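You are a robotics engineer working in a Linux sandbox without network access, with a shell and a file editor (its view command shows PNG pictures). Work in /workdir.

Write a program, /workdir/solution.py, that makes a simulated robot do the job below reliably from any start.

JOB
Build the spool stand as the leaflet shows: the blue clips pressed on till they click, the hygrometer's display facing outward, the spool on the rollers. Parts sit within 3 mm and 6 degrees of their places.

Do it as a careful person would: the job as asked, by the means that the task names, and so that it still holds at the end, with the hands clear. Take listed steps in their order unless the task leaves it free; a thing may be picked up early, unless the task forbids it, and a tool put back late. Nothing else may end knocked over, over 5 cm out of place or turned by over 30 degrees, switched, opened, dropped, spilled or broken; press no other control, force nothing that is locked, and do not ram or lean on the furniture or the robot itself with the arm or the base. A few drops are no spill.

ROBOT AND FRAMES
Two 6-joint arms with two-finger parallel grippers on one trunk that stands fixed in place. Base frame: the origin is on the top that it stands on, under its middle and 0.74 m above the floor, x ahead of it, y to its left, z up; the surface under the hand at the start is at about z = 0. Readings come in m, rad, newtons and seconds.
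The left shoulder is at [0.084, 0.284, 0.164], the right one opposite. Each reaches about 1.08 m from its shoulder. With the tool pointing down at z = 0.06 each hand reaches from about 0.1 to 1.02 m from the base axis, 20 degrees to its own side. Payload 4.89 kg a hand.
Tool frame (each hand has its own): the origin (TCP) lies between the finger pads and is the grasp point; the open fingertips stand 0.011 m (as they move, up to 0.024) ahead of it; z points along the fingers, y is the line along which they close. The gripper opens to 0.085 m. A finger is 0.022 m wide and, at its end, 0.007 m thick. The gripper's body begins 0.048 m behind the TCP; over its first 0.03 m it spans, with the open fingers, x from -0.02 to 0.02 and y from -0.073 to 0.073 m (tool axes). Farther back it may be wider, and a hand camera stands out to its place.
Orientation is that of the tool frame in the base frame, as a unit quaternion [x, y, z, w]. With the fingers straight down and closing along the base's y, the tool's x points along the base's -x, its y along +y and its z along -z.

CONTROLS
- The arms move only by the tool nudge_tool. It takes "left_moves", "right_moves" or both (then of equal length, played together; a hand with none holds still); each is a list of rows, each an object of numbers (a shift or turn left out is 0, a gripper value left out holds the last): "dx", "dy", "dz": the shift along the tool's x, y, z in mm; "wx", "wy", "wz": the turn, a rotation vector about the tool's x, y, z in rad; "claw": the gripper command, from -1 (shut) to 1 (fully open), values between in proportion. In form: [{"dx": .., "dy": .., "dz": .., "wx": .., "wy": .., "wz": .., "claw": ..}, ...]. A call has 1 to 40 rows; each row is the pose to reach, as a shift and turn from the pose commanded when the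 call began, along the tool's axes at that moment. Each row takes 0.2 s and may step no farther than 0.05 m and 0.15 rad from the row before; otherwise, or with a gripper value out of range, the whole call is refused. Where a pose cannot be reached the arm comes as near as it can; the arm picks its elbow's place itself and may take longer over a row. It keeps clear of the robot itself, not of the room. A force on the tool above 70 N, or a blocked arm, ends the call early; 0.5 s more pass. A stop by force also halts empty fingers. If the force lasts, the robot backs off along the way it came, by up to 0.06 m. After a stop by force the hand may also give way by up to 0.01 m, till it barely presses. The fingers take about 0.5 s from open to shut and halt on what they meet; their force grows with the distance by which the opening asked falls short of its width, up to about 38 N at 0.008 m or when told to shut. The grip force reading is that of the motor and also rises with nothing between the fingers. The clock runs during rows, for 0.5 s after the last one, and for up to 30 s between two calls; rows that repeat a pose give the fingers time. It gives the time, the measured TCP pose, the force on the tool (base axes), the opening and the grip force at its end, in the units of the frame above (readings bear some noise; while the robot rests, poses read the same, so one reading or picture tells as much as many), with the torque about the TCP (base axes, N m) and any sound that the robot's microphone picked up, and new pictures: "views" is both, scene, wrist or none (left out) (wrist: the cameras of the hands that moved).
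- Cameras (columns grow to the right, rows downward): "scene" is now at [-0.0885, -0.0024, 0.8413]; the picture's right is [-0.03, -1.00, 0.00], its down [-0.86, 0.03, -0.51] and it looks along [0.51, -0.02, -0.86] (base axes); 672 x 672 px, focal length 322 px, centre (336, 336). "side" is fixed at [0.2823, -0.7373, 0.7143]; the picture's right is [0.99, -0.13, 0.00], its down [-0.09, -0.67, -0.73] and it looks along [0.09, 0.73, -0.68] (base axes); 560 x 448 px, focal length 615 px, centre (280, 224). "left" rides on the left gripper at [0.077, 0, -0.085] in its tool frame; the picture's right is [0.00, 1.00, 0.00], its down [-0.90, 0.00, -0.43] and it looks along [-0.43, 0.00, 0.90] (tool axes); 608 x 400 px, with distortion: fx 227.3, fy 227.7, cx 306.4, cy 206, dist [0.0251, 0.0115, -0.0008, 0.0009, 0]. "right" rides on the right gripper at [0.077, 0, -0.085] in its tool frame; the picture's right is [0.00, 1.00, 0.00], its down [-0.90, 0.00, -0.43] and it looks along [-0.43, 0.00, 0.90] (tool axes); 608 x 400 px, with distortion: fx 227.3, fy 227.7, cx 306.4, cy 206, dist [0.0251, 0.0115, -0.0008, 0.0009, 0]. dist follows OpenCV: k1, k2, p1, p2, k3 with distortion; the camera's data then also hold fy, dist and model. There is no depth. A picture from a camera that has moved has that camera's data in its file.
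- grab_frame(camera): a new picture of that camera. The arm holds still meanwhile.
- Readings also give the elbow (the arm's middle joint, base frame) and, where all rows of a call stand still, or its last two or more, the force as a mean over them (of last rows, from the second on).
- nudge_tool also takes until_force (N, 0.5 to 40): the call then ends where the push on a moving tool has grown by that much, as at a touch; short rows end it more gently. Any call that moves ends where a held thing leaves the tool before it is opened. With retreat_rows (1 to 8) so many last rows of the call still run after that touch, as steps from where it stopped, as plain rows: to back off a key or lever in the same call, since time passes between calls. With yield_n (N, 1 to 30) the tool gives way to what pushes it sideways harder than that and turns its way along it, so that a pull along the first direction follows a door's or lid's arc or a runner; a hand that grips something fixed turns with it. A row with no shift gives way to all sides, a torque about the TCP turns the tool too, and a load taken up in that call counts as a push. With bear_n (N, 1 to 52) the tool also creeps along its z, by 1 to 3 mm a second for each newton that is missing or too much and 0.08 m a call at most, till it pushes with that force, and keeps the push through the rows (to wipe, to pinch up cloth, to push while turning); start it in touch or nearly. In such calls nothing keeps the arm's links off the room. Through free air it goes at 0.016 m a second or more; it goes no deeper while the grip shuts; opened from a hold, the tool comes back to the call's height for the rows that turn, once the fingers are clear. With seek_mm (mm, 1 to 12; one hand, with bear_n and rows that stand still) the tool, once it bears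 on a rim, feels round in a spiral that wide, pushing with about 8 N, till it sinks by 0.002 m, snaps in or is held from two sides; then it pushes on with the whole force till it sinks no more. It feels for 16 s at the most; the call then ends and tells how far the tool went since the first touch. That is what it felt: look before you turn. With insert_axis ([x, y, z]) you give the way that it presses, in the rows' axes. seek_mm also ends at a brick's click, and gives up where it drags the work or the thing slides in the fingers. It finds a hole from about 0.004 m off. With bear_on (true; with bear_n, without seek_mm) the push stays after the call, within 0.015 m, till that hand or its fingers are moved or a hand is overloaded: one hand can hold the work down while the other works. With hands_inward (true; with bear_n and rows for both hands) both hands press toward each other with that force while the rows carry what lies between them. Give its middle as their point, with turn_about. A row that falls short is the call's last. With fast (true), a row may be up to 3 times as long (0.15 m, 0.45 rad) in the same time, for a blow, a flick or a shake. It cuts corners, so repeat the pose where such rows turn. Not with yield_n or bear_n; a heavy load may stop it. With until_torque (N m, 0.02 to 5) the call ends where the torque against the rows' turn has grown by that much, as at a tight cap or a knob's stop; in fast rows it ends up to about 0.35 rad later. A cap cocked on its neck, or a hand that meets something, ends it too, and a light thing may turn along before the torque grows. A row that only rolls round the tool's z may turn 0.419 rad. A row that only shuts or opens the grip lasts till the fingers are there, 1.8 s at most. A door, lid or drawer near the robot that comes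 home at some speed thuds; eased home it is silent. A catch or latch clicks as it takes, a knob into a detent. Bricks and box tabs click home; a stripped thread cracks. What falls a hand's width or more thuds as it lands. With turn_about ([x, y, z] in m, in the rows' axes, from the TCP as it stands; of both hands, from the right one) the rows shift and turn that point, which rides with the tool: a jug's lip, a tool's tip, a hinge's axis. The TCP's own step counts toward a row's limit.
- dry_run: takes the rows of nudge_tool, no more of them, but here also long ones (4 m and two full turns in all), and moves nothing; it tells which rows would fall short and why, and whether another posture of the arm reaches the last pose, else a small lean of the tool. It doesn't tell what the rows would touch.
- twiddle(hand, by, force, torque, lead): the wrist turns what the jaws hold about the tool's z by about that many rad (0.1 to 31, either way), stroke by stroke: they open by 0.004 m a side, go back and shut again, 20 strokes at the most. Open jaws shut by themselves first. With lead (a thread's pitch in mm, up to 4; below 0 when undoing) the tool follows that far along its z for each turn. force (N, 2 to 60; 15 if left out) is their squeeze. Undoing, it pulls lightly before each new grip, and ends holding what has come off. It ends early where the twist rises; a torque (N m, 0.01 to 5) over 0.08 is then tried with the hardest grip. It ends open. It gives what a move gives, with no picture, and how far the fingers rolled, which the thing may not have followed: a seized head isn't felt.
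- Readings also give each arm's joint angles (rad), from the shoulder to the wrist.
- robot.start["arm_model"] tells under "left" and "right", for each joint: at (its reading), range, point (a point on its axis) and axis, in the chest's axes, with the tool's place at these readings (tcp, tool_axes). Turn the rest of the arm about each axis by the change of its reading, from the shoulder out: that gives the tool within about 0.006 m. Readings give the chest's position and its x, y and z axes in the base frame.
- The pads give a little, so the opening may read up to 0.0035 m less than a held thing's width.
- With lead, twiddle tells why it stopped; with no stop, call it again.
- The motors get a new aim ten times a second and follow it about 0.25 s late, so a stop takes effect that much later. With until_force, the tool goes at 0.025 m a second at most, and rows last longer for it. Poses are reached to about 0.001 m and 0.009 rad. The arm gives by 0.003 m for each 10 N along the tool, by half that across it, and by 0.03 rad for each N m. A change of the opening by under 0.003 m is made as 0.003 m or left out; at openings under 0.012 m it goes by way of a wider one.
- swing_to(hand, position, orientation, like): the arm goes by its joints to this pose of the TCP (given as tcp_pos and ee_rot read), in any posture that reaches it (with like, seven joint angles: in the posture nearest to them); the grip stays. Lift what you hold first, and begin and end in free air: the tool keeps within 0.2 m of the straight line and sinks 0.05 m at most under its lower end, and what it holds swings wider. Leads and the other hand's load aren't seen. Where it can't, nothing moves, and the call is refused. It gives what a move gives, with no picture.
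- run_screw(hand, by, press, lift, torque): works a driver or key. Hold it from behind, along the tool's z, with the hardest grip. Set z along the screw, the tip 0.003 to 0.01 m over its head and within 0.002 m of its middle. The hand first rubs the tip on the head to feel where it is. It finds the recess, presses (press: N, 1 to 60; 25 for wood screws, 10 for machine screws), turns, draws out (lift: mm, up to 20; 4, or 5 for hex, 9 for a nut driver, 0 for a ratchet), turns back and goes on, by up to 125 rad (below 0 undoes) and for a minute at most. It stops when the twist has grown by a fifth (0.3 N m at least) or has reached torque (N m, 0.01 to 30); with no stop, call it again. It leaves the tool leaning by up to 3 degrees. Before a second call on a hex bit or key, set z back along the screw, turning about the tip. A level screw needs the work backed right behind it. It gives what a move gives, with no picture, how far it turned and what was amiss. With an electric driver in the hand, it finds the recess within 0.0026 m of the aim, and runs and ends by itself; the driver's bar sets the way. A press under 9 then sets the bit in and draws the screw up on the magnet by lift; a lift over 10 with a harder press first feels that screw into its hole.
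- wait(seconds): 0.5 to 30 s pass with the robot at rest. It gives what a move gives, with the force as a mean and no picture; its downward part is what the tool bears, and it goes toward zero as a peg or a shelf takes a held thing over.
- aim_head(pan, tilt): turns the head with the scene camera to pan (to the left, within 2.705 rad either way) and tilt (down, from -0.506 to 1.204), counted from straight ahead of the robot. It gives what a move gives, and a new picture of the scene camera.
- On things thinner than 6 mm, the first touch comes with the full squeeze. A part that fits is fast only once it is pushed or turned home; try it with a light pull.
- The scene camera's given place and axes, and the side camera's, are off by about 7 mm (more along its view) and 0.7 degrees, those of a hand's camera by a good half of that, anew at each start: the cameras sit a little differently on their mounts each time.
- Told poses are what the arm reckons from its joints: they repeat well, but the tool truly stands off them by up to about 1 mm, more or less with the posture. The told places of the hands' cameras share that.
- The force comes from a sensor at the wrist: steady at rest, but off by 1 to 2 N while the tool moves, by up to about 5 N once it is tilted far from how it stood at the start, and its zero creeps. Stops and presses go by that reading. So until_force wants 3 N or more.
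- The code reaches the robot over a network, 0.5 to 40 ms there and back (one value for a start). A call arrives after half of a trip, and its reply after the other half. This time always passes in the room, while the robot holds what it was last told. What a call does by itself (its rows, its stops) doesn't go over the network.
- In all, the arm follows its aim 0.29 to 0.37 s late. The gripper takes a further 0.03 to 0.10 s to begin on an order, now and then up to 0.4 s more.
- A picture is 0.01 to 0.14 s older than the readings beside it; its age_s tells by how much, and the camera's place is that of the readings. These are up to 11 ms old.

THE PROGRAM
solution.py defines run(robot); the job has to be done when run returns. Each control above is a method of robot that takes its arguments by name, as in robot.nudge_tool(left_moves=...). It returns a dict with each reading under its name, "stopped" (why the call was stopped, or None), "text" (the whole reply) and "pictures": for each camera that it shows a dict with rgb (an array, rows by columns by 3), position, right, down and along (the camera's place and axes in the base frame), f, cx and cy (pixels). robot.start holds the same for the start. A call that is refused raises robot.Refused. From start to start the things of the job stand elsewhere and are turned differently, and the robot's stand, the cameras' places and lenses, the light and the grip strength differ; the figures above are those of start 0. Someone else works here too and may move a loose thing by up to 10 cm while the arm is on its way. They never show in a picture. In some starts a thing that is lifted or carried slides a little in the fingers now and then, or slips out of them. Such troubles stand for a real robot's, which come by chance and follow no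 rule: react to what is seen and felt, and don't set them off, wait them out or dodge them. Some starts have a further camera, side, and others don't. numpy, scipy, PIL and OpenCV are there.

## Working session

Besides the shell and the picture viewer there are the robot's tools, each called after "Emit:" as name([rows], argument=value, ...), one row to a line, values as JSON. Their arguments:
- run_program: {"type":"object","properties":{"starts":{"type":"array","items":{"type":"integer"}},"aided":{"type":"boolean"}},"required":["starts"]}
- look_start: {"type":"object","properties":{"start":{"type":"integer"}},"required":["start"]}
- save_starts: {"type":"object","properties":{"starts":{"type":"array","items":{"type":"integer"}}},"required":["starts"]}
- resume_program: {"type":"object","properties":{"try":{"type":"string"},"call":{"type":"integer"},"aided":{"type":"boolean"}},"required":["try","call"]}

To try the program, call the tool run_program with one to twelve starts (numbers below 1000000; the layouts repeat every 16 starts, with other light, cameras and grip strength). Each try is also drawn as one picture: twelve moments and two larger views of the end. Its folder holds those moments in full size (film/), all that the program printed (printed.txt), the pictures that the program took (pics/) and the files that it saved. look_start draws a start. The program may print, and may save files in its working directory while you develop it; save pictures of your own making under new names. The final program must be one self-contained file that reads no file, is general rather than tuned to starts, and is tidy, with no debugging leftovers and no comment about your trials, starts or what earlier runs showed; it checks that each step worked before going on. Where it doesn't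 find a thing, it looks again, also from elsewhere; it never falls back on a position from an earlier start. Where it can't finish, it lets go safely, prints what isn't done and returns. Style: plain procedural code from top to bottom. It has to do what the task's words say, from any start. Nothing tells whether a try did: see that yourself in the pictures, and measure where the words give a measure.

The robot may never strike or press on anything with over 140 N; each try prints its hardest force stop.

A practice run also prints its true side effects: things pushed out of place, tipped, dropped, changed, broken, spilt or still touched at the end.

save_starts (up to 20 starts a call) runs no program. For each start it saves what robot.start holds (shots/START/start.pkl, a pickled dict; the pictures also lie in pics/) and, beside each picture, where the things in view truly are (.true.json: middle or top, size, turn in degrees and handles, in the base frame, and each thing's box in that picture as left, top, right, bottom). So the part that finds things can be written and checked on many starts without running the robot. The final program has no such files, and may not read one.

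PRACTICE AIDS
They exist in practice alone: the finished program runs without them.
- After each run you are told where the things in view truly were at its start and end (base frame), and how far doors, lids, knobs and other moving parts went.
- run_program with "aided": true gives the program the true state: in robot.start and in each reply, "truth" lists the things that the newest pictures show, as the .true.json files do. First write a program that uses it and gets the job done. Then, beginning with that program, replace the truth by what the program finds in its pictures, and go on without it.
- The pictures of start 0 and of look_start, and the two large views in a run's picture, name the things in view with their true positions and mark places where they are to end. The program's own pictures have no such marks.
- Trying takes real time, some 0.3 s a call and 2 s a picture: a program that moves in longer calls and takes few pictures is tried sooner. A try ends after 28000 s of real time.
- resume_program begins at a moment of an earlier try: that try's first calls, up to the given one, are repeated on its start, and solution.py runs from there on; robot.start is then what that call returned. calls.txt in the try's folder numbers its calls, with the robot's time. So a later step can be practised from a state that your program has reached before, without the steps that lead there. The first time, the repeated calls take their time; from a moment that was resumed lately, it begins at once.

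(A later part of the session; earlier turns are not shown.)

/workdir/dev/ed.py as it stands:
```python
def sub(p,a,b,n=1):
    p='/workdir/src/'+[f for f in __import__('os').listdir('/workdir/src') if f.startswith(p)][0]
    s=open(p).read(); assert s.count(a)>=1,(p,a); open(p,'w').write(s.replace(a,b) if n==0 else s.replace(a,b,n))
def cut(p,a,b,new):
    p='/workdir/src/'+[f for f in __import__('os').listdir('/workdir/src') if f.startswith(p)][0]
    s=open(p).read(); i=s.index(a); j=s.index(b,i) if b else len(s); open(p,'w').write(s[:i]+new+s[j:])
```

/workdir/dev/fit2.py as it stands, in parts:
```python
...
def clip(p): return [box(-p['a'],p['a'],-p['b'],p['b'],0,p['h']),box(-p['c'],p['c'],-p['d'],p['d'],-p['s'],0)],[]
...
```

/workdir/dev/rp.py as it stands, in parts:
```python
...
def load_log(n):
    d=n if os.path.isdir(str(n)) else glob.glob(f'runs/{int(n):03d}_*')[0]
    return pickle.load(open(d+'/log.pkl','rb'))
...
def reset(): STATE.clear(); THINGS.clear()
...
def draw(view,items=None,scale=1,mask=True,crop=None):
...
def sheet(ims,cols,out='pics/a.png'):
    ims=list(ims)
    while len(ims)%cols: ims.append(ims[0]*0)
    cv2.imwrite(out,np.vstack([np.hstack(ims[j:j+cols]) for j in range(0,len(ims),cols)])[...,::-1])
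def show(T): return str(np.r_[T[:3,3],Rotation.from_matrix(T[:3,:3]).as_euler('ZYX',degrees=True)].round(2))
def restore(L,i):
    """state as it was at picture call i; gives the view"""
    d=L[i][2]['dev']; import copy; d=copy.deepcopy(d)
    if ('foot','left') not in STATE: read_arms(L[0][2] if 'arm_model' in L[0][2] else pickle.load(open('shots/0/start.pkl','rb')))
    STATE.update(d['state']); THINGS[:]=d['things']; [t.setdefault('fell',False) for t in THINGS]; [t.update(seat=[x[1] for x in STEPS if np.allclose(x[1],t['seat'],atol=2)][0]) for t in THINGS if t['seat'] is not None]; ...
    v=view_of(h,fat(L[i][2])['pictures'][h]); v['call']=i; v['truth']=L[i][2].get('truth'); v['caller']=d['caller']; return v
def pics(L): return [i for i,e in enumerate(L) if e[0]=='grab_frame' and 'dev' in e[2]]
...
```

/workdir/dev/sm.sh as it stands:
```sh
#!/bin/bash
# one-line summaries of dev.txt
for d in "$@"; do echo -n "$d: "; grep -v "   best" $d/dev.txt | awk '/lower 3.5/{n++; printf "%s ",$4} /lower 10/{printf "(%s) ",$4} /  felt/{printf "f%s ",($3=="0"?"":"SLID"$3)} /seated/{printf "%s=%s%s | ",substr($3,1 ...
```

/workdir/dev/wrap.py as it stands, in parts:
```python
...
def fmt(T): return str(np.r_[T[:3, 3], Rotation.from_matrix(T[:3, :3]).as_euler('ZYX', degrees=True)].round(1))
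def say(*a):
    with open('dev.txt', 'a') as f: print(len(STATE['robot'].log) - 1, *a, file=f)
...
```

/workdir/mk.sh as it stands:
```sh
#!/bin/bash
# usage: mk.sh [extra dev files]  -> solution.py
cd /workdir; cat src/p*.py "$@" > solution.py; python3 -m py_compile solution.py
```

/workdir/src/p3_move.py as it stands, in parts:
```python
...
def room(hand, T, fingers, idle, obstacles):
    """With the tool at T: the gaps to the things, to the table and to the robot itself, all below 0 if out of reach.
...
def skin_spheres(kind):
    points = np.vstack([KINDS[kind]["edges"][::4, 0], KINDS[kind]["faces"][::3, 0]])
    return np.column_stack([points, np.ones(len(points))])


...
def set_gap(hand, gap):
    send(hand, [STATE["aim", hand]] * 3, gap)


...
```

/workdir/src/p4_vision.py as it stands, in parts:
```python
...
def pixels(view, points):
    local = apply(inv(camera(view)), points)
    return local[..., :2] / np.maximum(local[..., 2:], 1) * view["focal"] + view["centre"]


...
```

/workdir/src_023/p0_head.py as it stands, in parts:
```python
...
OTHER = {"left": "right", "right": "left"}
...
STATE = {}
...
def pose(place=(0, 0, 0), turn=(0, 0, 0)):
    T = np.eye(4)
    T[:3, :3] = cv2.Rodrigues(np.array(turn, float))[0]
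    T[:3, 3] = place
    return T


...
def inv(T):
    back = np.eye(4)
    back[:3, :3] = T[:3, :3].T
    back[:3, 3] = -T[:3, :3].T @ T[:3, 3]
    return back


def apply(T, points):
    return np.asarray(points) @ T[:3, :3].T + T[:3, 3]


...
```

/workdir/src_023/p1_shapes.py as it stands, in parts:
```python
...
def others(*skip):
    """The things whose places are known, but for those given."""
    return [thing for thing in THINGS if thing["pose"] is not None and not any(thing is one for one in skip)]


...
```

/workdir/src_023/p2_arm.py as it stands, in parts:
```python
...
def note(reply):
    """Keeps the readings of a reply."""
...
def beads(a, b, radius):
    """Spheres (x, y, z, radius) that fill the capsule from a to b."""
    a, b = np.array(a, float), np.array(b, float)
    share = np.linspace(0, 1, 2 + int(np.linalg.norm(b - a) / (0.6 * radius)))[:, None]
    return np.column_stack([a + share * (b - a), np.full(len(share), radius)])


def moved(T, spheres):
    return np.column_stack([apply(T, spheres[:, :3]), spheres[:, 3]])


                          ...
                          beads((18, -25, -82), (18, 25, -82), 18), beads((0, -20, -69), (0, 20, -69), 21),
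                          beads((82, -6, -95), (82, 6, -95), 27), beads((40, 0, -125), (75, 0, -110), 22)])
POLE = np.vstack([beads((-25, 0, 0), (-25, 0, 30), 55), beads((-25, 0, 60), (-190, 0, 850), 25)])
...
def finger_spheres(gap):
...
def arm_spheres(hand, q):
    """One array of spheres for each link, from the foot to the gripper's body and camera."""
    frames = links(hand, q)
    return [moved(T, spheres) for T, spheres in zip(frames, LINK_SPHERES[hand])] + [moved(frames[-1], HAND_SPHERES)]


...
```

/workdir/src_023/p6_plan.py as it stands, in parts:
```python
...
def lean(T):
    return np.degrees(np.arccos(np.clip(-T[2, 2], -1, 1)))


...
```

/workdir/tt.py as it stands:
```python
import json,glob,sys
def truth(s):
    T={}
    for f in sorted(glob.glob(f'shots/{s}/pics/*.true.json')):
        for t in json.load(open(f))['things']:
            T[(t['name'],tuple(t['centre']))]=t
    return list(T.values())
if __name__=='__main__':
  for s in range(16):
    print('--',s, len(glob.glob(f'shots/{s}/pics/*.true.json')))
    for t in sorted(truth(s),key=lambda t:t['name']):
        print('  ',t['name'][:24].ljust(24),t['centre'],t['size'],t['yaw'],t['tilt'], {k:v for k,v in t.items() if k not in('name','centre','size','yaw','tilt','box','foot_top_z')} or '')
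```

```bash
cd /workdir && bash dev/sm.sh runs/026_* | cut -c1-600; for d in runs/026_start27 runs/026_start30; do grep -v "   best" $d/dev.txt | grep -B4 "fingers met" | cut -c1-130; done
```

```text
runs/026_start27: 0.5 fram=0.9 | 9.0 10.2 f 9.1 9.3 0.3 fram=0.9 | 0.1 roll=0.77 | -0.4 roll=0.75 | 2.1 clip=0.91 | p1.2 | 1.0 clip=0.84 | p1.2 | 6.0 6.8 f 5.5 6.4 6.7 6.6 6.0 1.3 clip=0.91 | p0.5 | D 
   T@381 fingers met something on the; D 
   T@392 fingers met something on the; D 0.1 5.8 7.2 f 2.1 clip=0.87 | p1.0 | 7.7 (None) pod=0.83 | 8.3 (None) hygr=0.83 | 9.5 10.0 f 9.4 8.8 -0.1 eye=0.9 | -0.1 spoo=0.94 | 
runs/026_start28: 8.9 10.1 f 8.8 0.1 fram=0.95 | -0.2 fram=0.95 | -0.4 roll=0.83 | -0.5 roll=0.83 | 1.6 clip=0.92 | p0.8 | 1.3 clip=0.88 | p1.1 | 0.9 clip=0.76 | p1.0 | D 0.8 1.4 clip=0.87 | p1.0 | -0.2 pod=0.88 | -0.1 hygr=0.86 | 9.0 10.2 f 9.3 9.3 10.2 9.7 9.5 10.3 10.1 10.2 9.7 9.2 9.8 9.4 9.5 10.3 9.3 9.1 9.5 10.2 10.3 0.3 eye=0.81 | 4.5 (4.5) spoo=0.9 | 
runs/026_start30: -0.6 fram=0.95 | 8.8 9.8 f 8.8 9.6 8.8 8.5 (None) fram=0.94 | -0.3 roll=0.82 | 
   T@176 roller left the fingers 0.85; -0.4 roll=0.75 | D 0.0 1.4 clip=0.78 | p0.4 | 
   T@311 clip left the fingers 0.95; 4.7 (4.7) 3.7 (3.6) 
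   T@368 clip has slid in the; 4.5 (4.5) 3.8 (3.8) 
   T@386 clip has slid in the; 0.7 
   T@410 fingers met something on the; 
   T@423 fingers met something on the; 
   T@434 fingers met something on the; 
   T@447 fingers met something on the; D 0.0 1.3 clip=0.93 | p0.3 | D -0.0 5.1 (1.7) clip=0.88 | p0.6 | 4.9 (0.7) clip=0.84 | p0.5 | 14.4 15.0 fSLID5.0 -0.0 pod=0.86 | 8.6 (-0.2) hygr=0.77 | 9.5 10.0 f 9.4 9.4 0.6 eye=0.94 | 2.9 (2.0) spoo=0.89 | 
runs/026_start32: -0.2 fram=0.89 | 8.8 9.6 f 8.7 (None) fram=0.92 | 0.2 roll=0.78 | -0.1 roll=0.8 | 9.1 9.6 
   T@213 clip has slid in the; 8.8 9.2 
   T@227 clip has slid in the; 2.4 1.7 clip=0.91 | p0.6 | 5.3 7.1 f 2.2 clip=0.82 | p0.5 | 1.9 clip=0.82 | p0.7 | 2.3 clip=0.86 | p0.5 | GONE-hygrometer -0.7 pod=0.9 | -0.3 hygr=0.87 | -0.2 eye=0.84 | -0.0 spoo=0.85 | 
runs/026_start33: -0.2 fram=0.92 | 0.1 fram=0.9 | -0.2 roll=0.83 | -0.2 roll=0.83 | 5.3 (1.2) clip=0.87 | p0.7 | 1.9 clip=0.79 | p0.6 | 1.8 clip=0.86 | p0.7 | 1.8 clip=0.89 | p0.8 | 8.4 (None) pod=0.78 | 9.0 9.8 f 9.1 9.0 8.9 8.6 (-0.5) hygr=0.72 | 0.3 eye=0.95 | 0.2 spoo=0.85 | 
runs/026_start61: 9.2 10.1 f 9.0 9.2 9.8 9.5 -0.3 fram=0.89 | 9.7 10.5 f 0.6 fram=0.95 | -0.4 roll=0.82 | 0.0 roll=0.78 | 1.8 clip=0.83 | p0.6 | 5.7 7.0 f 1.7 clip=0.81 | p0.7 | D -0.2 
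   T@305 clip left the fingers 0.94; 1.6 clip=0.93 | p0.6 | 5.6 6.6 f 5.2 (4.7) 1.5 clip=0.77 | p0.7 | 14.5 14.3 fSLID4.3 -0.2 pod=0.82 | 8.8 9.9 f -0.3 hygr=0.84 | 8.9 9.9 f 9.2 8.8 8.9 9.1 0.2 eye=0.88 | 0.3 spoo=0.88 | 
377 inspect clip [ 622.   172.     5.8 -102.5   -0.    90. ] 
377 plan clip None
377 detour ('left', 0, 27, 18.5, '[ 381.8   18.2    5.8 -135.     0.    90. ]')
380   refit clip [ 622.   171.9    5.8 -102.5   -0.    90. ] 0.92 
381 TROUBLE the fingers met something on the way to the clip 0.92
388 inspect clip [ 622.   171.9    5.8 -102.6   -0.    90. ] 
388 plan clip None
388 detour ('left', 0, 37, 18.5, '[ 381.8   18.2    5.8 -135.     0.    90. ]')
391   refit clip [ 621.9  171.9    5.8 -102.7   -0.    90. ] 0.91 
392 TROUBLE the fingers met something on the way to the clip 0.91
398   lower 3.5 0.7 [-0.   0.2]
406 inspect clip [199.1 -18.2  10.9  41.4  90.   42.4] 
406 plan clip ('left', 0, 68, 11.5, 52)
409   refit clip [199.1 -18.3  10.9  43.4  90.   44.3] 0.88 
410 TROUBLE the fingers met something on the way to the clip 0.88
417 inspect clip [199.3 -18.1  10.9 -30.6  90.  -30.3] 
417 plan clip ('right', 0, 70, 11.5, 52)
422   refit clip [199.5 -18.6  10.9 -25.2  90.  -24.6] 0.91 
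423 TROUBLE the fingers met something on the way to the clip 0.91
430 inspect clip [199.7 -18.   10.9  10.7  90.   12.8] 
430 plan clip ('right', 0, 77, 11.5, 52)
433   refit clip [199.7 -18.1  10.9  23.   90.   25.7] 0.91 
434 TROUBLE the fingers met something on the way to the clip 0.91
441 inspect clip [199.6 -18.   10.9 -34.4  90.  -32.6] 
441 plan clip ('left', 0, 81, 11.5, 52)
446   refit clip [199.7 -18.5  10.9   0.   90.    1.6] 0.92 
447 TROUBLE the fingers met something on the way to the clip 0.92
```

```bash
cd /workdir && cat > /tmp/m.py <<'E'
exec(open('/workdir/dev/rp.py').read())
import warnings; warnings.simplefilter('ignore')
for d,I in (('runs/026_start27',(381,392)),('runs/026_start30',(410,423,434,447))):
    L=load_log(d); reset(); restore(L,pics(L)[0])
    for i in I:
        v=restore(L,i-1); h=v['hand']; n,kw,r=L[i]; m=kw[h+'_moves'][-1]; A=STATE['tool',h]; T=A@pose([m['dx'],m['dy'],m['dz']],[m['wx'],m['wy'],m['wz']]); f0=np.array(L[i-2][2][h+'_force']); note(r)
        print(d[-7:],i,h,r['stopped'],'| short',(STATE['tool',h][:3,3]-T[:3,3]).round(1),'dF',(np.array(r[h+'_force'])-f0).round(1),'T',show(T),'lean',round(lean(T)),'gap',round(STATE['gap',h],1),'room',room(h,T,finger_spheres(STATE['gap',h]),STATE['joints',OTHER[h]],others()).round(1))
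L=load_log('runs/026_start27'); reset(); restore(L,pics(L)[0]); ims=[draw(restore(L,i),mask=False) for i in (377,380)]
L=load_log('runs/026_start30'); reset(); restore(L,pics(L)[0])
for i in (406,409,422,446):
    v=restore(L,i); ims.append(cv2.resize(draw(v,scale=4,mask=False,crop=(np.array([199,-18,10.]),400)),(400,400))); ims[-1]=np.pad(ims[-1],((0,0),(104,104),(0,0)))
sheet(ims,2)
E
python3 /tmp/m.py
```

```text
start27 381 left stopped in row 11 (left hand): the force on the tool changed by as much as was asked; the commanded pose now lies on the row's line, as far along as the tool got | short [ 0.5  0.1 23.4] dF [ 0.  -0.4 -0.4] T [ 618.94  170.31   29.6    77.76   10.12 -179.95] lean 10 gap 32.9 room [ 6.6  4.5 39.7]
start27 392 left stopped in row 12 (left hand): the force on the tool changed by as much as was asked; the commanded pose now lies on the row's line, as far along as the tool got | short [ 0.1 -0.  18.6] dF [-0.2 -0.1 -0.2] T [619.02 170.87  29.7   77.44  10.1  179.87] lean 10 gap 32.9 room [ 7.   4.5 39.7]
start30 410 left stopped in row 15 (left hand): the force on the tool changed by as much as was asked; the commanded pose now lies on the row's line, as far along as the tool got | short [ 0.3 -0.3  7.8] dF [ 0.5 -0.6 -0.7] T [227.44 -18.57  28.1  179.   -52.21 179.9 ] lean 52 gap 25.7 room [ 5.1  4.7 47.5]
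start30 423 right stopped in row 15 (right hand): the force on the tool changed by as much as was asked; the commanded pose now lies on the row's line, as far along as the tool got | short [ 0.8 -0.1  8.5] dF [-0.1  0.2 -0.6] T [226.94 -18.29  28.3  179.67 -51.95 179.91] lean 52 gap 25.7 room [ 6.3  4.8 46.9]
start30 434 right stopped in row 15 (right hand): the force on the tool changed by as much as was asked; the commanded pose now lies on the row's line, as far along as the tool got | short [0.2 0.6 7.6] dF [-0.1 -0.7  0.3] T [ 227.27  -19.27   28.69  177.32  -52.29 -179.85] lean 52 gap 25.7 room [ 4.9  5.3 47.3]
start30 447 left stopped in row 15 (left hand): the force on the tool changed by as much as was asked; the commanded pose now lies on the row's line, as far along as the tool got | short [ 1.2 -0.1  5.8] dF [0.1 0.  0. ] T [226.84 -19.38  28.29 178.4  -52.21 179.89] lean 52 gap 25.1 room [ 5.3  4.8 47.4]
```

View /workdir/pics/a.png

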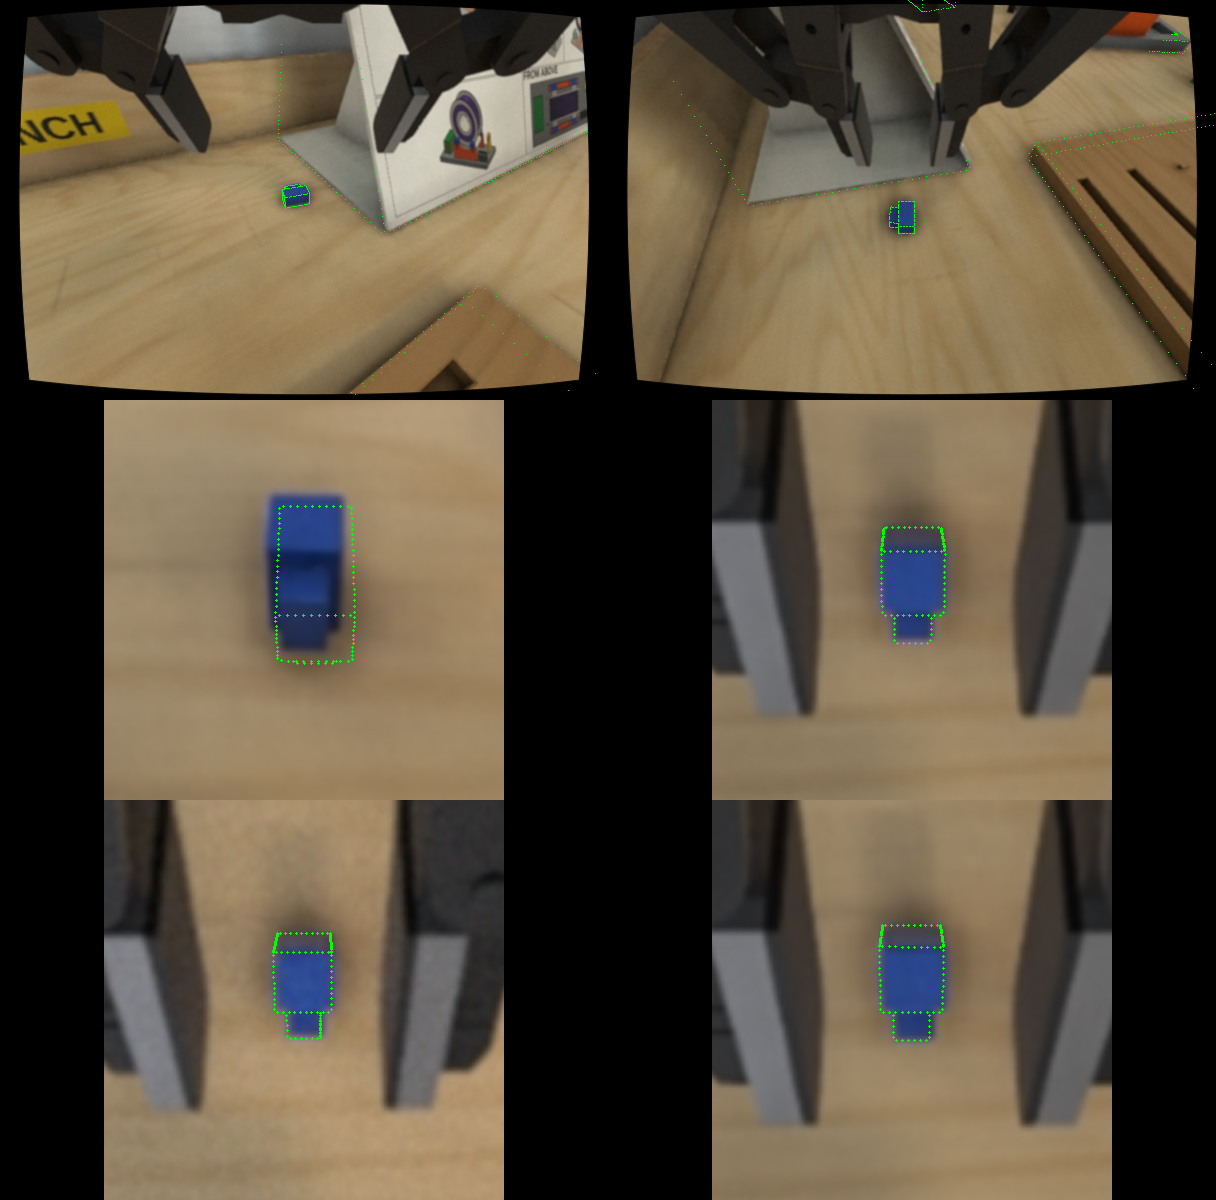

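```bash
cd /workdir && cat > /tmp/m.py <<'E'
exec(open('/workdir/dev/rp.py').read())
import warnings; warnings.simplefilter('ignore')
for d,I in (('runs/026_start27',(381,392)),('runs/026_start30',(410,423,434,447))):
    L=load_log(d); reset(); restore(L,pics(L)[0])
    for i in I:
        v=restore(L,i-1); h=v['hand']; note(L[i][2]); T=STATE['tool',h]; q=STATE['joints',h]
        S=dict(zip(('sh','upper','fore','wrist','flange','body'),arm_spheres(h,q))); S['fing']=moved(T,finger_spheres(STATE['gap',h])); out=[]
        for o in others():
            P=moved(o['pose'],skin_spheres(o['kind']))
            for k,s in S.items():
                D=np.linalg.norm(P[:,None,:3]-s[:,:3],axis=2)-s[:,3]; a=D.min(1).argmin(); out.append((D.min(),k,o['kind'],apply(inv(T),P[a,:3]).round(),P[a,:3].round()))
        print(d[-2:],i,'maxx',round((S['fing'][:,0]+S['fing'][:,3]).max()),round((S['body'][:,0]+S['body'][:,3]).max()),*[f"\n     {g:.0f} {k} {n} tool{p} world{w}" for g,k,n,p,w in sorted(out,key=lambda x:x[0])[:3]])
# the rail
L=load_log('runs/026_start27'); reset(); restore(L,pics(L)[0]); ims=[]
for i in (377,380):
    v=restore(L,i); im=v['rgb'].clip(0,255).astype(np.uint8).copy()
    for x,z,c in ((700,0,(255,0,0)),(700,60,(0,255,0)),(700,80,(0,0,255)),(700,100,(255,0,255))):
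        for u in pixels(v,np.array([[x,y,z] for y in range(60,500,4)],float)): cv2.circle(im,tuple(u.round().clip(-9,999).astype(int)),0,c,-1)
    ims.append(im[::-1,::-1])
sheet(ims,2)
E
python3 /tmp/m.py; grep -n '"leaflet"' -A2 src/p1_shapes.py | cut -c1-220
```

```text
27 381 maxx 688 673 
     15 body leaflet tool[-51.  10. -83.] world[621. 133. 144.] 
     18 fing clip tool[ 14. -10.  40.] world[612. 179.  12.] 
     24 flange leaflet tool[ -54.   32. -128.] world[644. 133. 189.]
27 392 maxx 688 673 
     14 fing clip tool[13. -9. 35.] world[612. 179.  12.] 
     16 body leaflet tool[-52.  10. -88.] world[621. 133. 144.] 
     25 flange leaflet tool[ -56.   33. -133.] world[644. 133. 189.]
30 410 maxx 308 385 
     7 fing clip tool[ 0.  6. 23.] world[209. -13.  22.] 
     15 body frame tool[ -53.  -14. -107.] world[344. -35.  60.] 
     22 body roller tool[ -60.   -6. -116.] world[356. -28.  60.]
30 423 maxx 307 386 
     7 fing clip tool[-1.  6. 24.] world[209. -12.  22.] 
     16 body frame tool[ -54.  -16. -106.] world[344. -35.  60.] 
     22 body roller tool[ -61.   -8. -115.] world[356. -28.  60.]
30 434 maxx 309 386 
     7 fing clip tool[-3. -6. 23.] world[211. -24.  20.] 
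     15 body frame tool[ -54.  -12. -107.] world[344. -35.  60.] 
     22 body roller tool[ -61.   -4. -116.] world[356. -28.  60.]
30 447 maxx 309 385 
     6 fing clip tool[-4.  6. 24.] world[212. -13.  16.] 
     15 body frame tool[ -53.  -12. -107.] world[344. -35.  60.] 
     22 body roller tool[ -60.   -4. -116.] world[356. -28.  60.]
103:    "leaflet": shape([prism([(-96, 0), (96, 0), (39, 265)], -210, 210)], "white", 9, flat=True),
104-    "board": shape([block(204, 232, 0, 18)]),
105-    "eye rest": shape([block(50, 50, 0, 14)]),
```

View /workdir/pics/a.png

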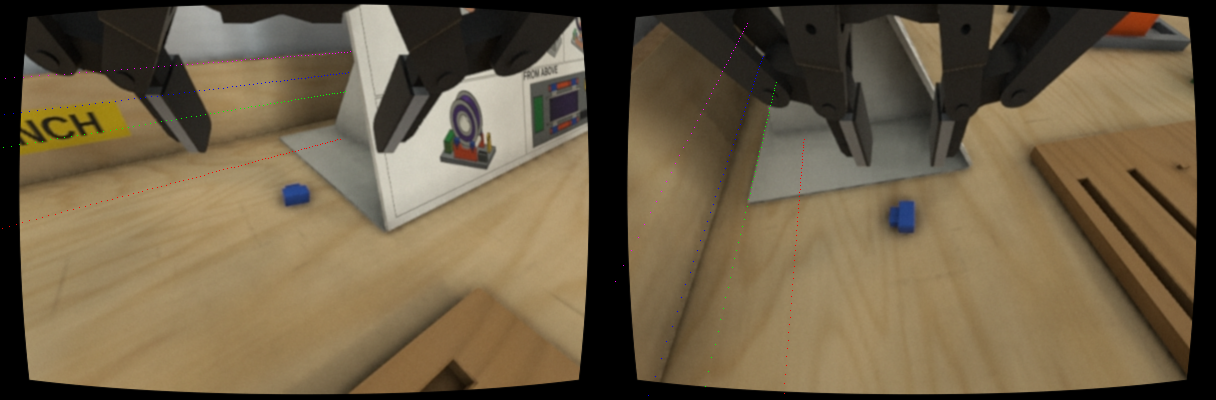

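```bash
cd /workdir && python3 - <<'E'
exec(open('/workdir/dev/ed.py').read())
sub('p2','''beads((40, 0, -125), (75, 0, -110), 22)])''','''beads((40, 0, -125), (75, 0, -110), 22),
                          beads((-30, -14, -98), (-30, 14, -98), 24), beads((-28, -14, -122), (-28, 14, -122), 26)])''')
E
cat > /tmp/k.py <<'E'
exec(open('/workdir/dev/rp.py').read())
import re,collections
R=collections.defaultdict(list)
for d in sorted(glob.glob('runs/02[56]_*')):
    T=[l for l in open(d+'/dev.txt').read().splitlines() if '  best' not in l]; L=load_log(d); seq=None
    for l in T:
        if '  in hand' in l: seq=[]
        m=re.match(r'(\d+)   lower 3.5 (-?[\d.]+) \[(.*?)\]',l)
        if m and seq is not None:
            i=int(m[1]); h='left' if 'left_moves' in L[i][1] else 'right'; r=L[i][2]; seq.append((1000*np.array(r[h+'_tcp_pos']),np.array([*map(float,m[3].split()),0]),Rotation.from_quat(r[h+'_ee_rot']).as_matrix()))
        m=re.match(r'\d+   seated (\w+) True',l)
        if m and seq:
            aim=seq[0][0]-seq[0][1]; o=(seq[-1][0]-aim)*[1,1,0]; M=seq[0][2]; y=M[:,1]; x=np.cross(y,-Z); R[m[1]].append((len(seq),round(o@x,1),round(o@y,1))); seq=None
for k,v in R.items():
    a=np.array(v); print(k,len(a),'mean',a.mean(0).round(2),'sd',a.std(0).round(2),[tuple(map(float,x)) for x in v if x[0]>3])
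E
python3 /tmp/k.py; ./mk.sh dev/wrap.py && (timeout 500 python3 dev/pl.py 0 1 2 3 4 5 6 7 > /tmp/pl0.txt 2>&1 & timeout 500 python3 dev/pl.py 13 8 9 10 11 12 14 15 > /tmp/pl1.txt 2>&1; wait); cat /tmp/pl0.txt /tmp/pl1.txt | awk '{print $1,$2,$7,$8,$9,$10,$11,$12,$13,$14}'
```

```text
frame 24 mean [ 2.04 -0.1  -0.06] sd [1.79 0.25 0.35] [(4.0, 0.0, -0.6), (5.0, 0.1, -0.0), (4.0, 0.2, -0.4), (6.0, 0.0, -0.2), (7.0, -0.9, -0.1)]
roller 24 mean [ 1.   -0.17  0.06] sd [0.   0.24 0.28] []
clip 44 mean [ 1.55 -0.04 -0.05] sd [1.34 0.29 0.35] [(4.0, -0.3, 0.1), (4.0, 0.5, -0.7), (8.0, 0.2, -1.2), (4.0, 0.1, 0.1)]
pod 11 mean [ 1.36 -0.1   0.11] sd [1.15 0.28 0.24] [(5.0, -0.3, 0.4)]
hygrometer 11 mean [ 2.   -0.2   0.02] sd [1.76 0.35 0.12] [(5.0, -0.5, 0.1), (6.0, 0.1, -0.0)]
eye 11 mean [ 6.18 -0.2   0.04] sd [6.15 0.38 0.34] [(13.0, -0.9, -0.3), (4.0, 0.2, -0.0), (8.0, -0.2, -0.4), (5.0, 0.2, 0.3), (22.0, -0.8, -0.2), (5.0, -0.5, 0.3), (7.0, -0.0, 0.4)]
spool 11 mean [ 1.   -0.09  0.09] sd [0.   0.2  0.22] []
0 26 cli:r/68/38 cli:l/69/45 cli:l/68/38 cli:l/69/45 pod:l/3/0 hyg:r/6/0 eye:r/12/20 spo:r/4/0
1 18 cli:l/71/30 cli:r/68/38 cli:l/68/38 cli:l/68/38 pod:r/30/20 hyg:r/3/0 eye:r/7/10 spo:l/4/0
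2 19 cli:l/71/30 cli:l/68/38 cli:r/71/30 cli:r1/76/38 pod:r/4/0 hyg:l/5/0 eye:r/13/10 spo:r/4/0
3 16 cli:l/70/45 cli:l/68/38 cli:l/68/38 cli:r/68/38 pod:r/4/0 hyg:r/10/10 eye:r/3/0 spo:r/4/0
4 26 cli:r/75/30 cli:l/67/38 cli:l/67/38 cli:DETOURr1/19/0 pod:r/9/10 hyg:r/3/0 eye:r/8/10 spo:r/4/0
5 27 cli:DETOURl/34/0 cli:l/68/38 cli:DETOURl/29/20 cli:DETOURl/29/20 pod:r/4/0 hyg:r/11/10 eye:r/17/20 spo:r/4/0
6 21 cli:DETOURl/16/0 cli:l/68/38 cli:r/67/38 cli:l/67/38 pod:r/30/30 hyg:l/4/0 eye:r/7/10 spo:r/4/0
7 22 cli:l/68/38 cli:DETOURl/11/0 cli:l/68/38 cli:r/67/38 pod:l/14/10 hyg:l/4/0 eye:r/19/20 spo:l/4/0
13 39 cli:DETOURl/11/0 cli:r/70/38 cli:DETOURl/22/0 cli:l/71/38 pod:l/4/0 hyg:l/5/0 eye:r/6/10 spo:r/4/0
8 24 cli:l/74/45 cli:DETOURl/10/0 cli:l/68/38 cli:DETOURr1/20/0 pod:r/9/10 hyg:r/7/10 eye:r/18/20 spo:l/4/0
9 22 cli:r/68/38 cli:DETOURl/11/0 cli:r/68/38 cli:r/68/38 pod:l/3/0 hyg:r/5/0 eye:r/18/20 spo:r/4/0
10 15 cli:r/68/38 cli:l/68/38 cli:l/68/38 cli:l/71/30 pod:r/9/10 hyg:l1/20/20 eye:r/4/0 spo:l/4/0
11 16 cli:l/67/38 cli:l/68/38 cli:r/73/30 cli:DETOURl/32/10 pod:l/3/0 hyg:l/4/0 eye:r/18/20 spo:r/4/0
12 20 cli:r/69/38 cli:r/68/38 cli:r/68/38 cli:DETOURr1/19/0 pod:r/4/0 hyg:l/3/0 eye:r/6/10 spo:r/3/0
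14 26 cli:DETOURl/19/0 cli:l/68/38 cli:l/71/38 cli:DETOURr1/19/0 pod:r/4/0 hyg:r/4/0 eye:r/18/20 spo:l/4/0
15 34 cli:l/69/38 cli:l/68/38 cli:l/68/38 cli:DETOURr1/41/20 pod:l/4/0 hyg:r/5/0 eye:r/13/10 spo:l/4/0
```

```bash
cd /workdir && cp -r src src_026 && cat > dev/drop.py <<'E'


# ======== dev: injected drops
DROP = {'pod', 'hygrometer', 'eye', 'spool'}
_follow = follow
def follow(hand, poses, gap=None, **o):
    load = STATE['load', hand]
    if load and load['part']['kind'] in DROP and sys._getframe(1).f_code.co_name == 'travel' and len(poses) > 3:
        DROP.discard(load['part']['kind']); rng = np.random.default_rng(int(abs(STATE['tool', hand][0, 3]) * 1000))
        k = int(rng.uniform(0, 1) * len(poses)); _follow(hand, poses[:k]); say('TROUBLE x injected drop', load['part']['kind'], fmt(load['part']['pose']))
        set_gap(hand, min(85, load['width'] + 20)); set_gap(hand, 0)
    return _follow(hand, poses, gap, **o)
E
./mk.sh dev/wrap.py dev/drop.py
```

```text
(no output)
```

Emit:
run_program(starts=[1,2,3,10], aided=true)

```text
start 1: the program ran to its end; ended at 1499 s after 653 calls; force stops 0; side effects: none; picture: runs/027_start1/film.png
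truly, at the start (base frame, m): stand base middle [0.398, -0.025, 0.008], turned -153.0 degrees; orange side frame middle [0.417, 0.205, 0.033], turned -90.0 degrees; white roller middle [0.347, 0.244, 0.026], turned -90.0 degrees; orange side frame middle [0.463, 0.205, 0.033], turned -90.0 degrees; white roller middle [0.347, 0.164, 0.026], turned -90.0 degrees; green desiccant pod middle [0.195, -0.49, 0.022], turned -13.0 degrees; black hygrometer middle [0.123, -0.115, 0.019], turned -154.0 degrees; yellow filament eye middle [0.28, -0.394, 0.04], turned -113.0 degrees; small sample spool middle [0.351, -0.229, 0.084], turned -96.0 degrees; blue axle clip middle [0.5, 0.302, 0.006], turned 84.0 degrees; blue axle clip middle [0.208, -0.034, 0.006], turned -98.0 degrees; blue axle clip middle [0.183, 0.226, 0.006], turned 74.0 degrees; blue axle clip middle [0.141, -0.052, 0.006], turned -178.0 degrees; leaflet middle [0.658, -0.031, 0.133], turned -90.0 degrees; parts board middle [0.365, 0.205, 0.009], turned -90.0 degrees; spool rest middle [0.351, -0.227, 0.01], turned -96.0 degrees
truly, at the end (base frame, m): stand base middle [0.398, -0.025, 0.008], turned -153.0 degrees; orange side frame middle [0.414, -0.055, 0.033], turned -153.0 degrees; white roller middle [0.434, -0.007, 0.048], turned -153.0 degrees; orange side frame middle [0.383, 0.006, 0.033], turned -153.0 degrees; white roller middle [0.363, -0.043, 0.048], turned -153.0 degrees; green desiccant pod middle [0.484, 0.019, 0.028], turned 26.0 degrees; black hygrometer middle [0.304, -0.039, 0.025], turned -154.0 degrees; yellow filament eye middle [0.242, -0.284, 0.007], turned -176.0 degrees; small sample spool middle [0.35, -0.226, 0.084], turned -92.0 degrees; blue axle clip middle [0.419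, 0.024, 0.063], turned 27.0 degrees; blue axle clip middle [0.378, -0.073, 0.063], turned 26.0 degrees; blue axle clip middle [0.348, -0.012, 0.063], turned 27.0 degrees; blue axle clip middle [0.45, -0.037, 0.063], turned -153.0 degrees; new hot end middle [0.337, 0.97, 0.029], turned -90.0 degrees; spare part rest middle [0.34, 0.97, 0.011], turned -90.0 degrees
Trying again: the pod left the fingers
Trying again: the hygrometer left the fingers
Trying again: the eye left the fingers
Trying again: the eye cannot be grasped where it lies
Trying again: the eye cannot be grasped where it lies
Trying again: the eye cannot be grasped where it lies
Trying again: the eye cannot be grasped where it lies
Trying again: the eye cannot be grasped where it lies
Trying again: the eye cannot be grasped where it lies
Trying again: the eye cannot be grasped where it lies
Trying again: the eye cannot be grasped where it lies
Trying again: the eye cannot be grasped where it lies
Trying again: the eye cannot be grasped where it lies
Trying again: the eye cannot be grasped where it lies
Trying again: the eye cannot be grasped where it lies
Trying again: the eye cannot be grasped where it lies
Trying again: the eye cannot be grasped where it lies
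Trying again: the eye cannot be grasped where it lies
Trying again: the eye cannot be grasped where it lies
Trying again: the eye cannot be grasped where it lies
Trying again: the eye cannot be grasped where it lies
Trying again: the eye cannot be grasped where it lies
Not done: eye, spool

start 2: the program ran to its end; ended at 3557 s after 1581 calls; force stops 0; side effects: none; picture: runs/027_start2/film.png
truly, at the start (base frame, m): stand base middle [0.253, -0.057, 0.008], turned 164.0 degrees; orange side frame middle [0.421, 0.152, 0.033], turned -91.0 degrees; white roller middle [0.352, 0.192, 0.026], turned -91.0 degrees; orange side frame middle [0.467, 0.151, 0.033], turned -91.0 degrees; white roller middle [0.35, 0.112, 0.026], turned -91.0 degrees; green desiccant pod middle [0.317, -0.217, 0.022], turned -108.0 degrees; black hygrometer middle [0.153, -0.18, 0.019], turned 58.0 degrees; yellow filament eye middle [0.244, -0.388, 0.04], turned -108.0 degrees; small sample spool middle [0.422, -0.35, 0.084], turned -98.0 degrees; blue axle clip middle [0.093, 0.054, 0.006], turned 114.0 degrees; blue axle clip middle [0.424, 0.288, 0.006], turned -142.0 degrees; blue axle clip middle [0.195, 0.261, 0.006], turned -54.0 degrees; blue axle clip middle [0.19, 0.081, 0.006], turned 33.0 degrees; leaflet middle [0.617, 0.005, 0.133], turned -88.0 degrees; spool rest middle [0.422, -0.348, 0.01], turned -98.0 degrees; parts board middle [0.369, 0.153, 0.009], turned -91.0 degrees
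truly, at the end (base frame, m): stand base middle [0.252, -0.057, 0.008], turned 164.0 degrees; orange side frame middle [0.243, -0.09, 0.033], turned 164.0 degrees; white roller middle [0.291, -0.067, 0.048], turned 164.0 degrees; orange side frame middle [0.262, -0.024, 0.033], turned 164.0 degrees; white roller middle [0.214, -0.045, 0.048], turned 164.0 degrees; green desiccant pod middle [0.344, -0.083, 0.028], turned -16.0 degrees; black hygrometer middle [0.182, -0.02, 0.023], turned 141.0 degrees; yellow filament eye middle [0.244, -0.388, 0.04], turned -108.0 degrees; small sample spool middle [0.422, -0.35, 0.084], turned -98.0 degrees; blue axle clip middle [0.282, -0.101, 0.063], turned -16.0 degrees; blue axle clip middle [0.3, -0.035, 0.063], turned -16.0 degrees; blue axle clip middle [0.223, -0.013, 0.063], turned -16.0 degrees; blue axle clip middle [0.205, -0.079, 0.063], turned -17.0 degrees
Trying again: the pod left the fingers
Trying again: the hygrometer left the fingers
Trying again: the hygrometer cannot be grasped where it lies
Trying again: the hygrometer cannot be found
Trying again: the hygrometer cannot be found
Trying again: the hygrometer cannot be grasped where it lies
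Trying again: the hygrometer cannot be found
Trying again: the hygrometer cannot be found
Trying again: the hygrometer cannot be made out
Trying again: no camera gets a view of the hygrometer
Trying again: no camera gets a view of the hygrometer
Trying again: no camera gets a view of the hygrometer
Trying again: no camera gets a view of the hygrometer
Trying again: no camera gets a view of the hygrometer
Trying again: no camera gets a view of the hygrometer
Trying again: no camera gets a view of the hygrometer
Trying again: no camera gets a view of the hygrometer
Trying again: no camera gets a view of the hygrometer
Trying again: no camera gets a view of the hygrometer
Trying again: no camera gets a view of the hygrometer
Trying again: no camera gets a view of the hygrometer
Trying again: no camera gets a view of the hygrometer
Trying again: no camera gets a view of the hygrometer
Not done: hygrometer, eye, spool

start 3: the program ran to its end; ended at 5108 s after 3146 calls; force stops 0; side effects: none; picture: runs/027_start3/film.png
truly, at the start (base frame, m): stand base middle [0.341, 0.009, 0.008], turned -85.0 degrees; orange side frame middle [0.417, 0.255, 0.033], turned -90.0 degrees; white roller middle [0.347, 0.294, 0.026], turned -90.0 degrees; orange side frame middle [0.463, 0.255, 0.033], turned -90.0 degrees; white roller middle [0.347, 0.214, 0.026], turned -90.0 degrees; green desiccant pod middle [0.229, -0.101, 0.022], turned 121.0 degrees; black hygrometer middle [0.274, -0.334, 0.019], turned 146.0 degrees; yellow filament eye middle [0.333, -0.248, 0.04], turned -108.0 degrees; small sample spool middle [0.45, -0.285, 0.084], turned -124.0 degrees; blue axle clip middle [0.18, 0.131, 0.006], turned -33.0 degrees; blue axle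 clip middle [0.561, 0.255, 0.006], turned -74.0 degrees; blue axle clip middle [0.248, 0.06, 0.006], turned -82.0 degrees; blue axle clip middle [0.471, 0.05, 0.006], turned 7.0 degrees; leaflet middle [0.637, -0.035, 0.133], turned -92.0 degrees; spool rest middle [0.451, -0.284, 0.01], turned -124.0 degrees; parts board middle [0.365, 0.255, 0.009], turned -90.0 degrees
truly, at the end (base frame, m): stand base middle [0.341, 0.009, 0.008], turned -85.0 degrees; orange side frame middle [0.375, 0.011, 0.033], turned -85.0 degrees; white roller middle [0.339, 0.049, 0.048], turned -85.0 degrees; orange side frame middle [0.307, 0.006, 0.033], turned -86.0 degrees; white roller middle [0.344, -0.031, 0.048], turned -86.0 degrees; green desiccant pod middle [0.334, 0.104, 0.028], turned 95.0 degrees; black hygrometer middle [0.319, -0.084, 0.025], turned -85.0 degrees; yellow filament eye middle [0.373, -0.085, 0.04], turned -85.0 degrees; small sample spool middle [0.264, -0.227, 0.031], turned -130.0 degrees; blue axle clip middle [0.311, -0.034, 0.063], turned -85.0 degrees; blue axle clip middle [0.304, 0.046, 0.063], turned -86.0 degrees; blue axle clip middle [0.372, 0.051, 0.063], turned 95.0 degrees; blue axle clip middle [0.378, -0.029, 0.063], turned 95.0 degrees
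Trying again: the pod left the fingers
Trying again: the hygrometer left the fingers
Trying again: the eye left the fingers
Trying again: the spool left the fingers
Trying again: the spool cannot be found
Trying again: the spool cannot be found
Trying again: the spool cannot be found
Trying again: the spool cannot be found
Trying again: the spool cannot be found
Trying again: the spool cannot be found
Trying again: the spool cannot be found
Trying again: the spool cannot be found
Trying again: the spool cannot be found
Trying again: the spool cannot be found
Trying again: the spool cannot be found
Trying again: the spool cannot be found
Trying again: the spool cannot be found
Trying again: the spool cannot be found
Trying again: the spool cannot be found
Trying again: the spool cannot be found
Trying again: the spool cannot be found
Not done: spool

start 10: the program ran to its end; ended at 4743 s after 2956 calls; force stops 0; side effects: none; picture: runs/027_start10/film.png
truly, at the start (base frame, m): stand base middle [0.27, -0.11, 0.008], turned -168.0 degrees; orange side frame middle [0.389, 0.245, 0.033], turned -94.0 degrees; white roller middle [0.321, 0.289, 0.026], turned -94.0 degrees; orange side frame middle [0.435, 0.242, 0.033], turned -94.0 degrees; white roller middle [0.316, 0.209, 0.026], turned -94.0 degrees; green desiccant pod middle [0.204, -0.243, 0.022], turned 44.0 degrees; black hygrometer middle [0.2, -0.365, 0.019], turned 161.0 degrees; yellow filament eye middle [0.319, -0.325, 0.04], turned -61.0 degrees; small sample spool middle [0.429, -0.281, 0.084], turned -111.0 degrees; blue axle clip middle [0.283, 0.083, 0.006], turned 156.0 degrees; blue axle clip middle [0.349, 0.078, 0.006], turned 96.0 degrees; blue axle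 clip middle [0.196, 0.027, 0.006], turned 66.0 degrees; blue axle clip middle [0.471, 0.102, 0.006], turned 125.0 degrees; leaflet middle [0.643, 0.002, 0.133], turned -89.0 degrees; spool rest middle [0.429, -0.279, 0.01], turned -111.0 degrees; parts board middle [0.337, 0.249, 0.009], turned -94.0 degrees
truly, at the end (base frame, m): stand base middle [0.269, -0.109, 0.008], turned -168.0 degrees; orange side frame middle [0.276, -0.142, 0.033], turned -168.0 degrees; white roller middle [0.308, -0.101, 0.048], turned -168.0 degrees; orange side frame middle [0.262, -0.075, 0.033], turned -168.0 degrees; white roller middle [0.23, -0.117, 0.048], turned -168.0 degrees; green desiccant pod middle [0.363, -0.088, 0.028], turned -168.0 degrees; black hygrometer middle [0.174, -0.098, 0.025], turned -168.0 degrees; yellow filament eye middle [0.18, -0.152, 0.04], turned 12.0 degrees; small sample spool middle [0.487, -0.172, 0.029], turned -88.0 degrees; blue axle clip middle [0.223, -0.084, 0.063], turned 12.0 degrees; blue axle clip middle [0.315, -0.134, 0.063], turned 12.0 degrees; blue axle clip middle [0.237, -0.15, 0.063], turned 11.0 degrees; blue axle clip middle [0.301, -0.067, 0.063], turned -168.0 degrees; new hot end middle [0.338, 1.02, 0.029], turned -90.0 degrees
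Trying again: the clip left the fingers
Trying again: the clip left the fingers
Trying again: the pod left the fingers
Trying again: the hygrometer left the fingers
Trying again: the eye left the fingers
Trying again: the spool left the fingers
Trying again: the spool cannot be found
Trying again: the spool cannot be found
Trying again: the spool cannot be found
Trying again: the spool cannot be found
Trying again: the spool cannot be found
Trying again: the spool cannot be found
Trying again: the spool cannot be found
Trying again: the spool cannot be found
Trying again: the spool cannot be found
Trying again: the spool cannot be found
Trying again: the spool cannot be found
Trying again: the spool cannot be found
Trying again: the spool cannot be found
Trying again: the spool cannot be found
Trying again: the spool cannot be found
Not done: spool
```

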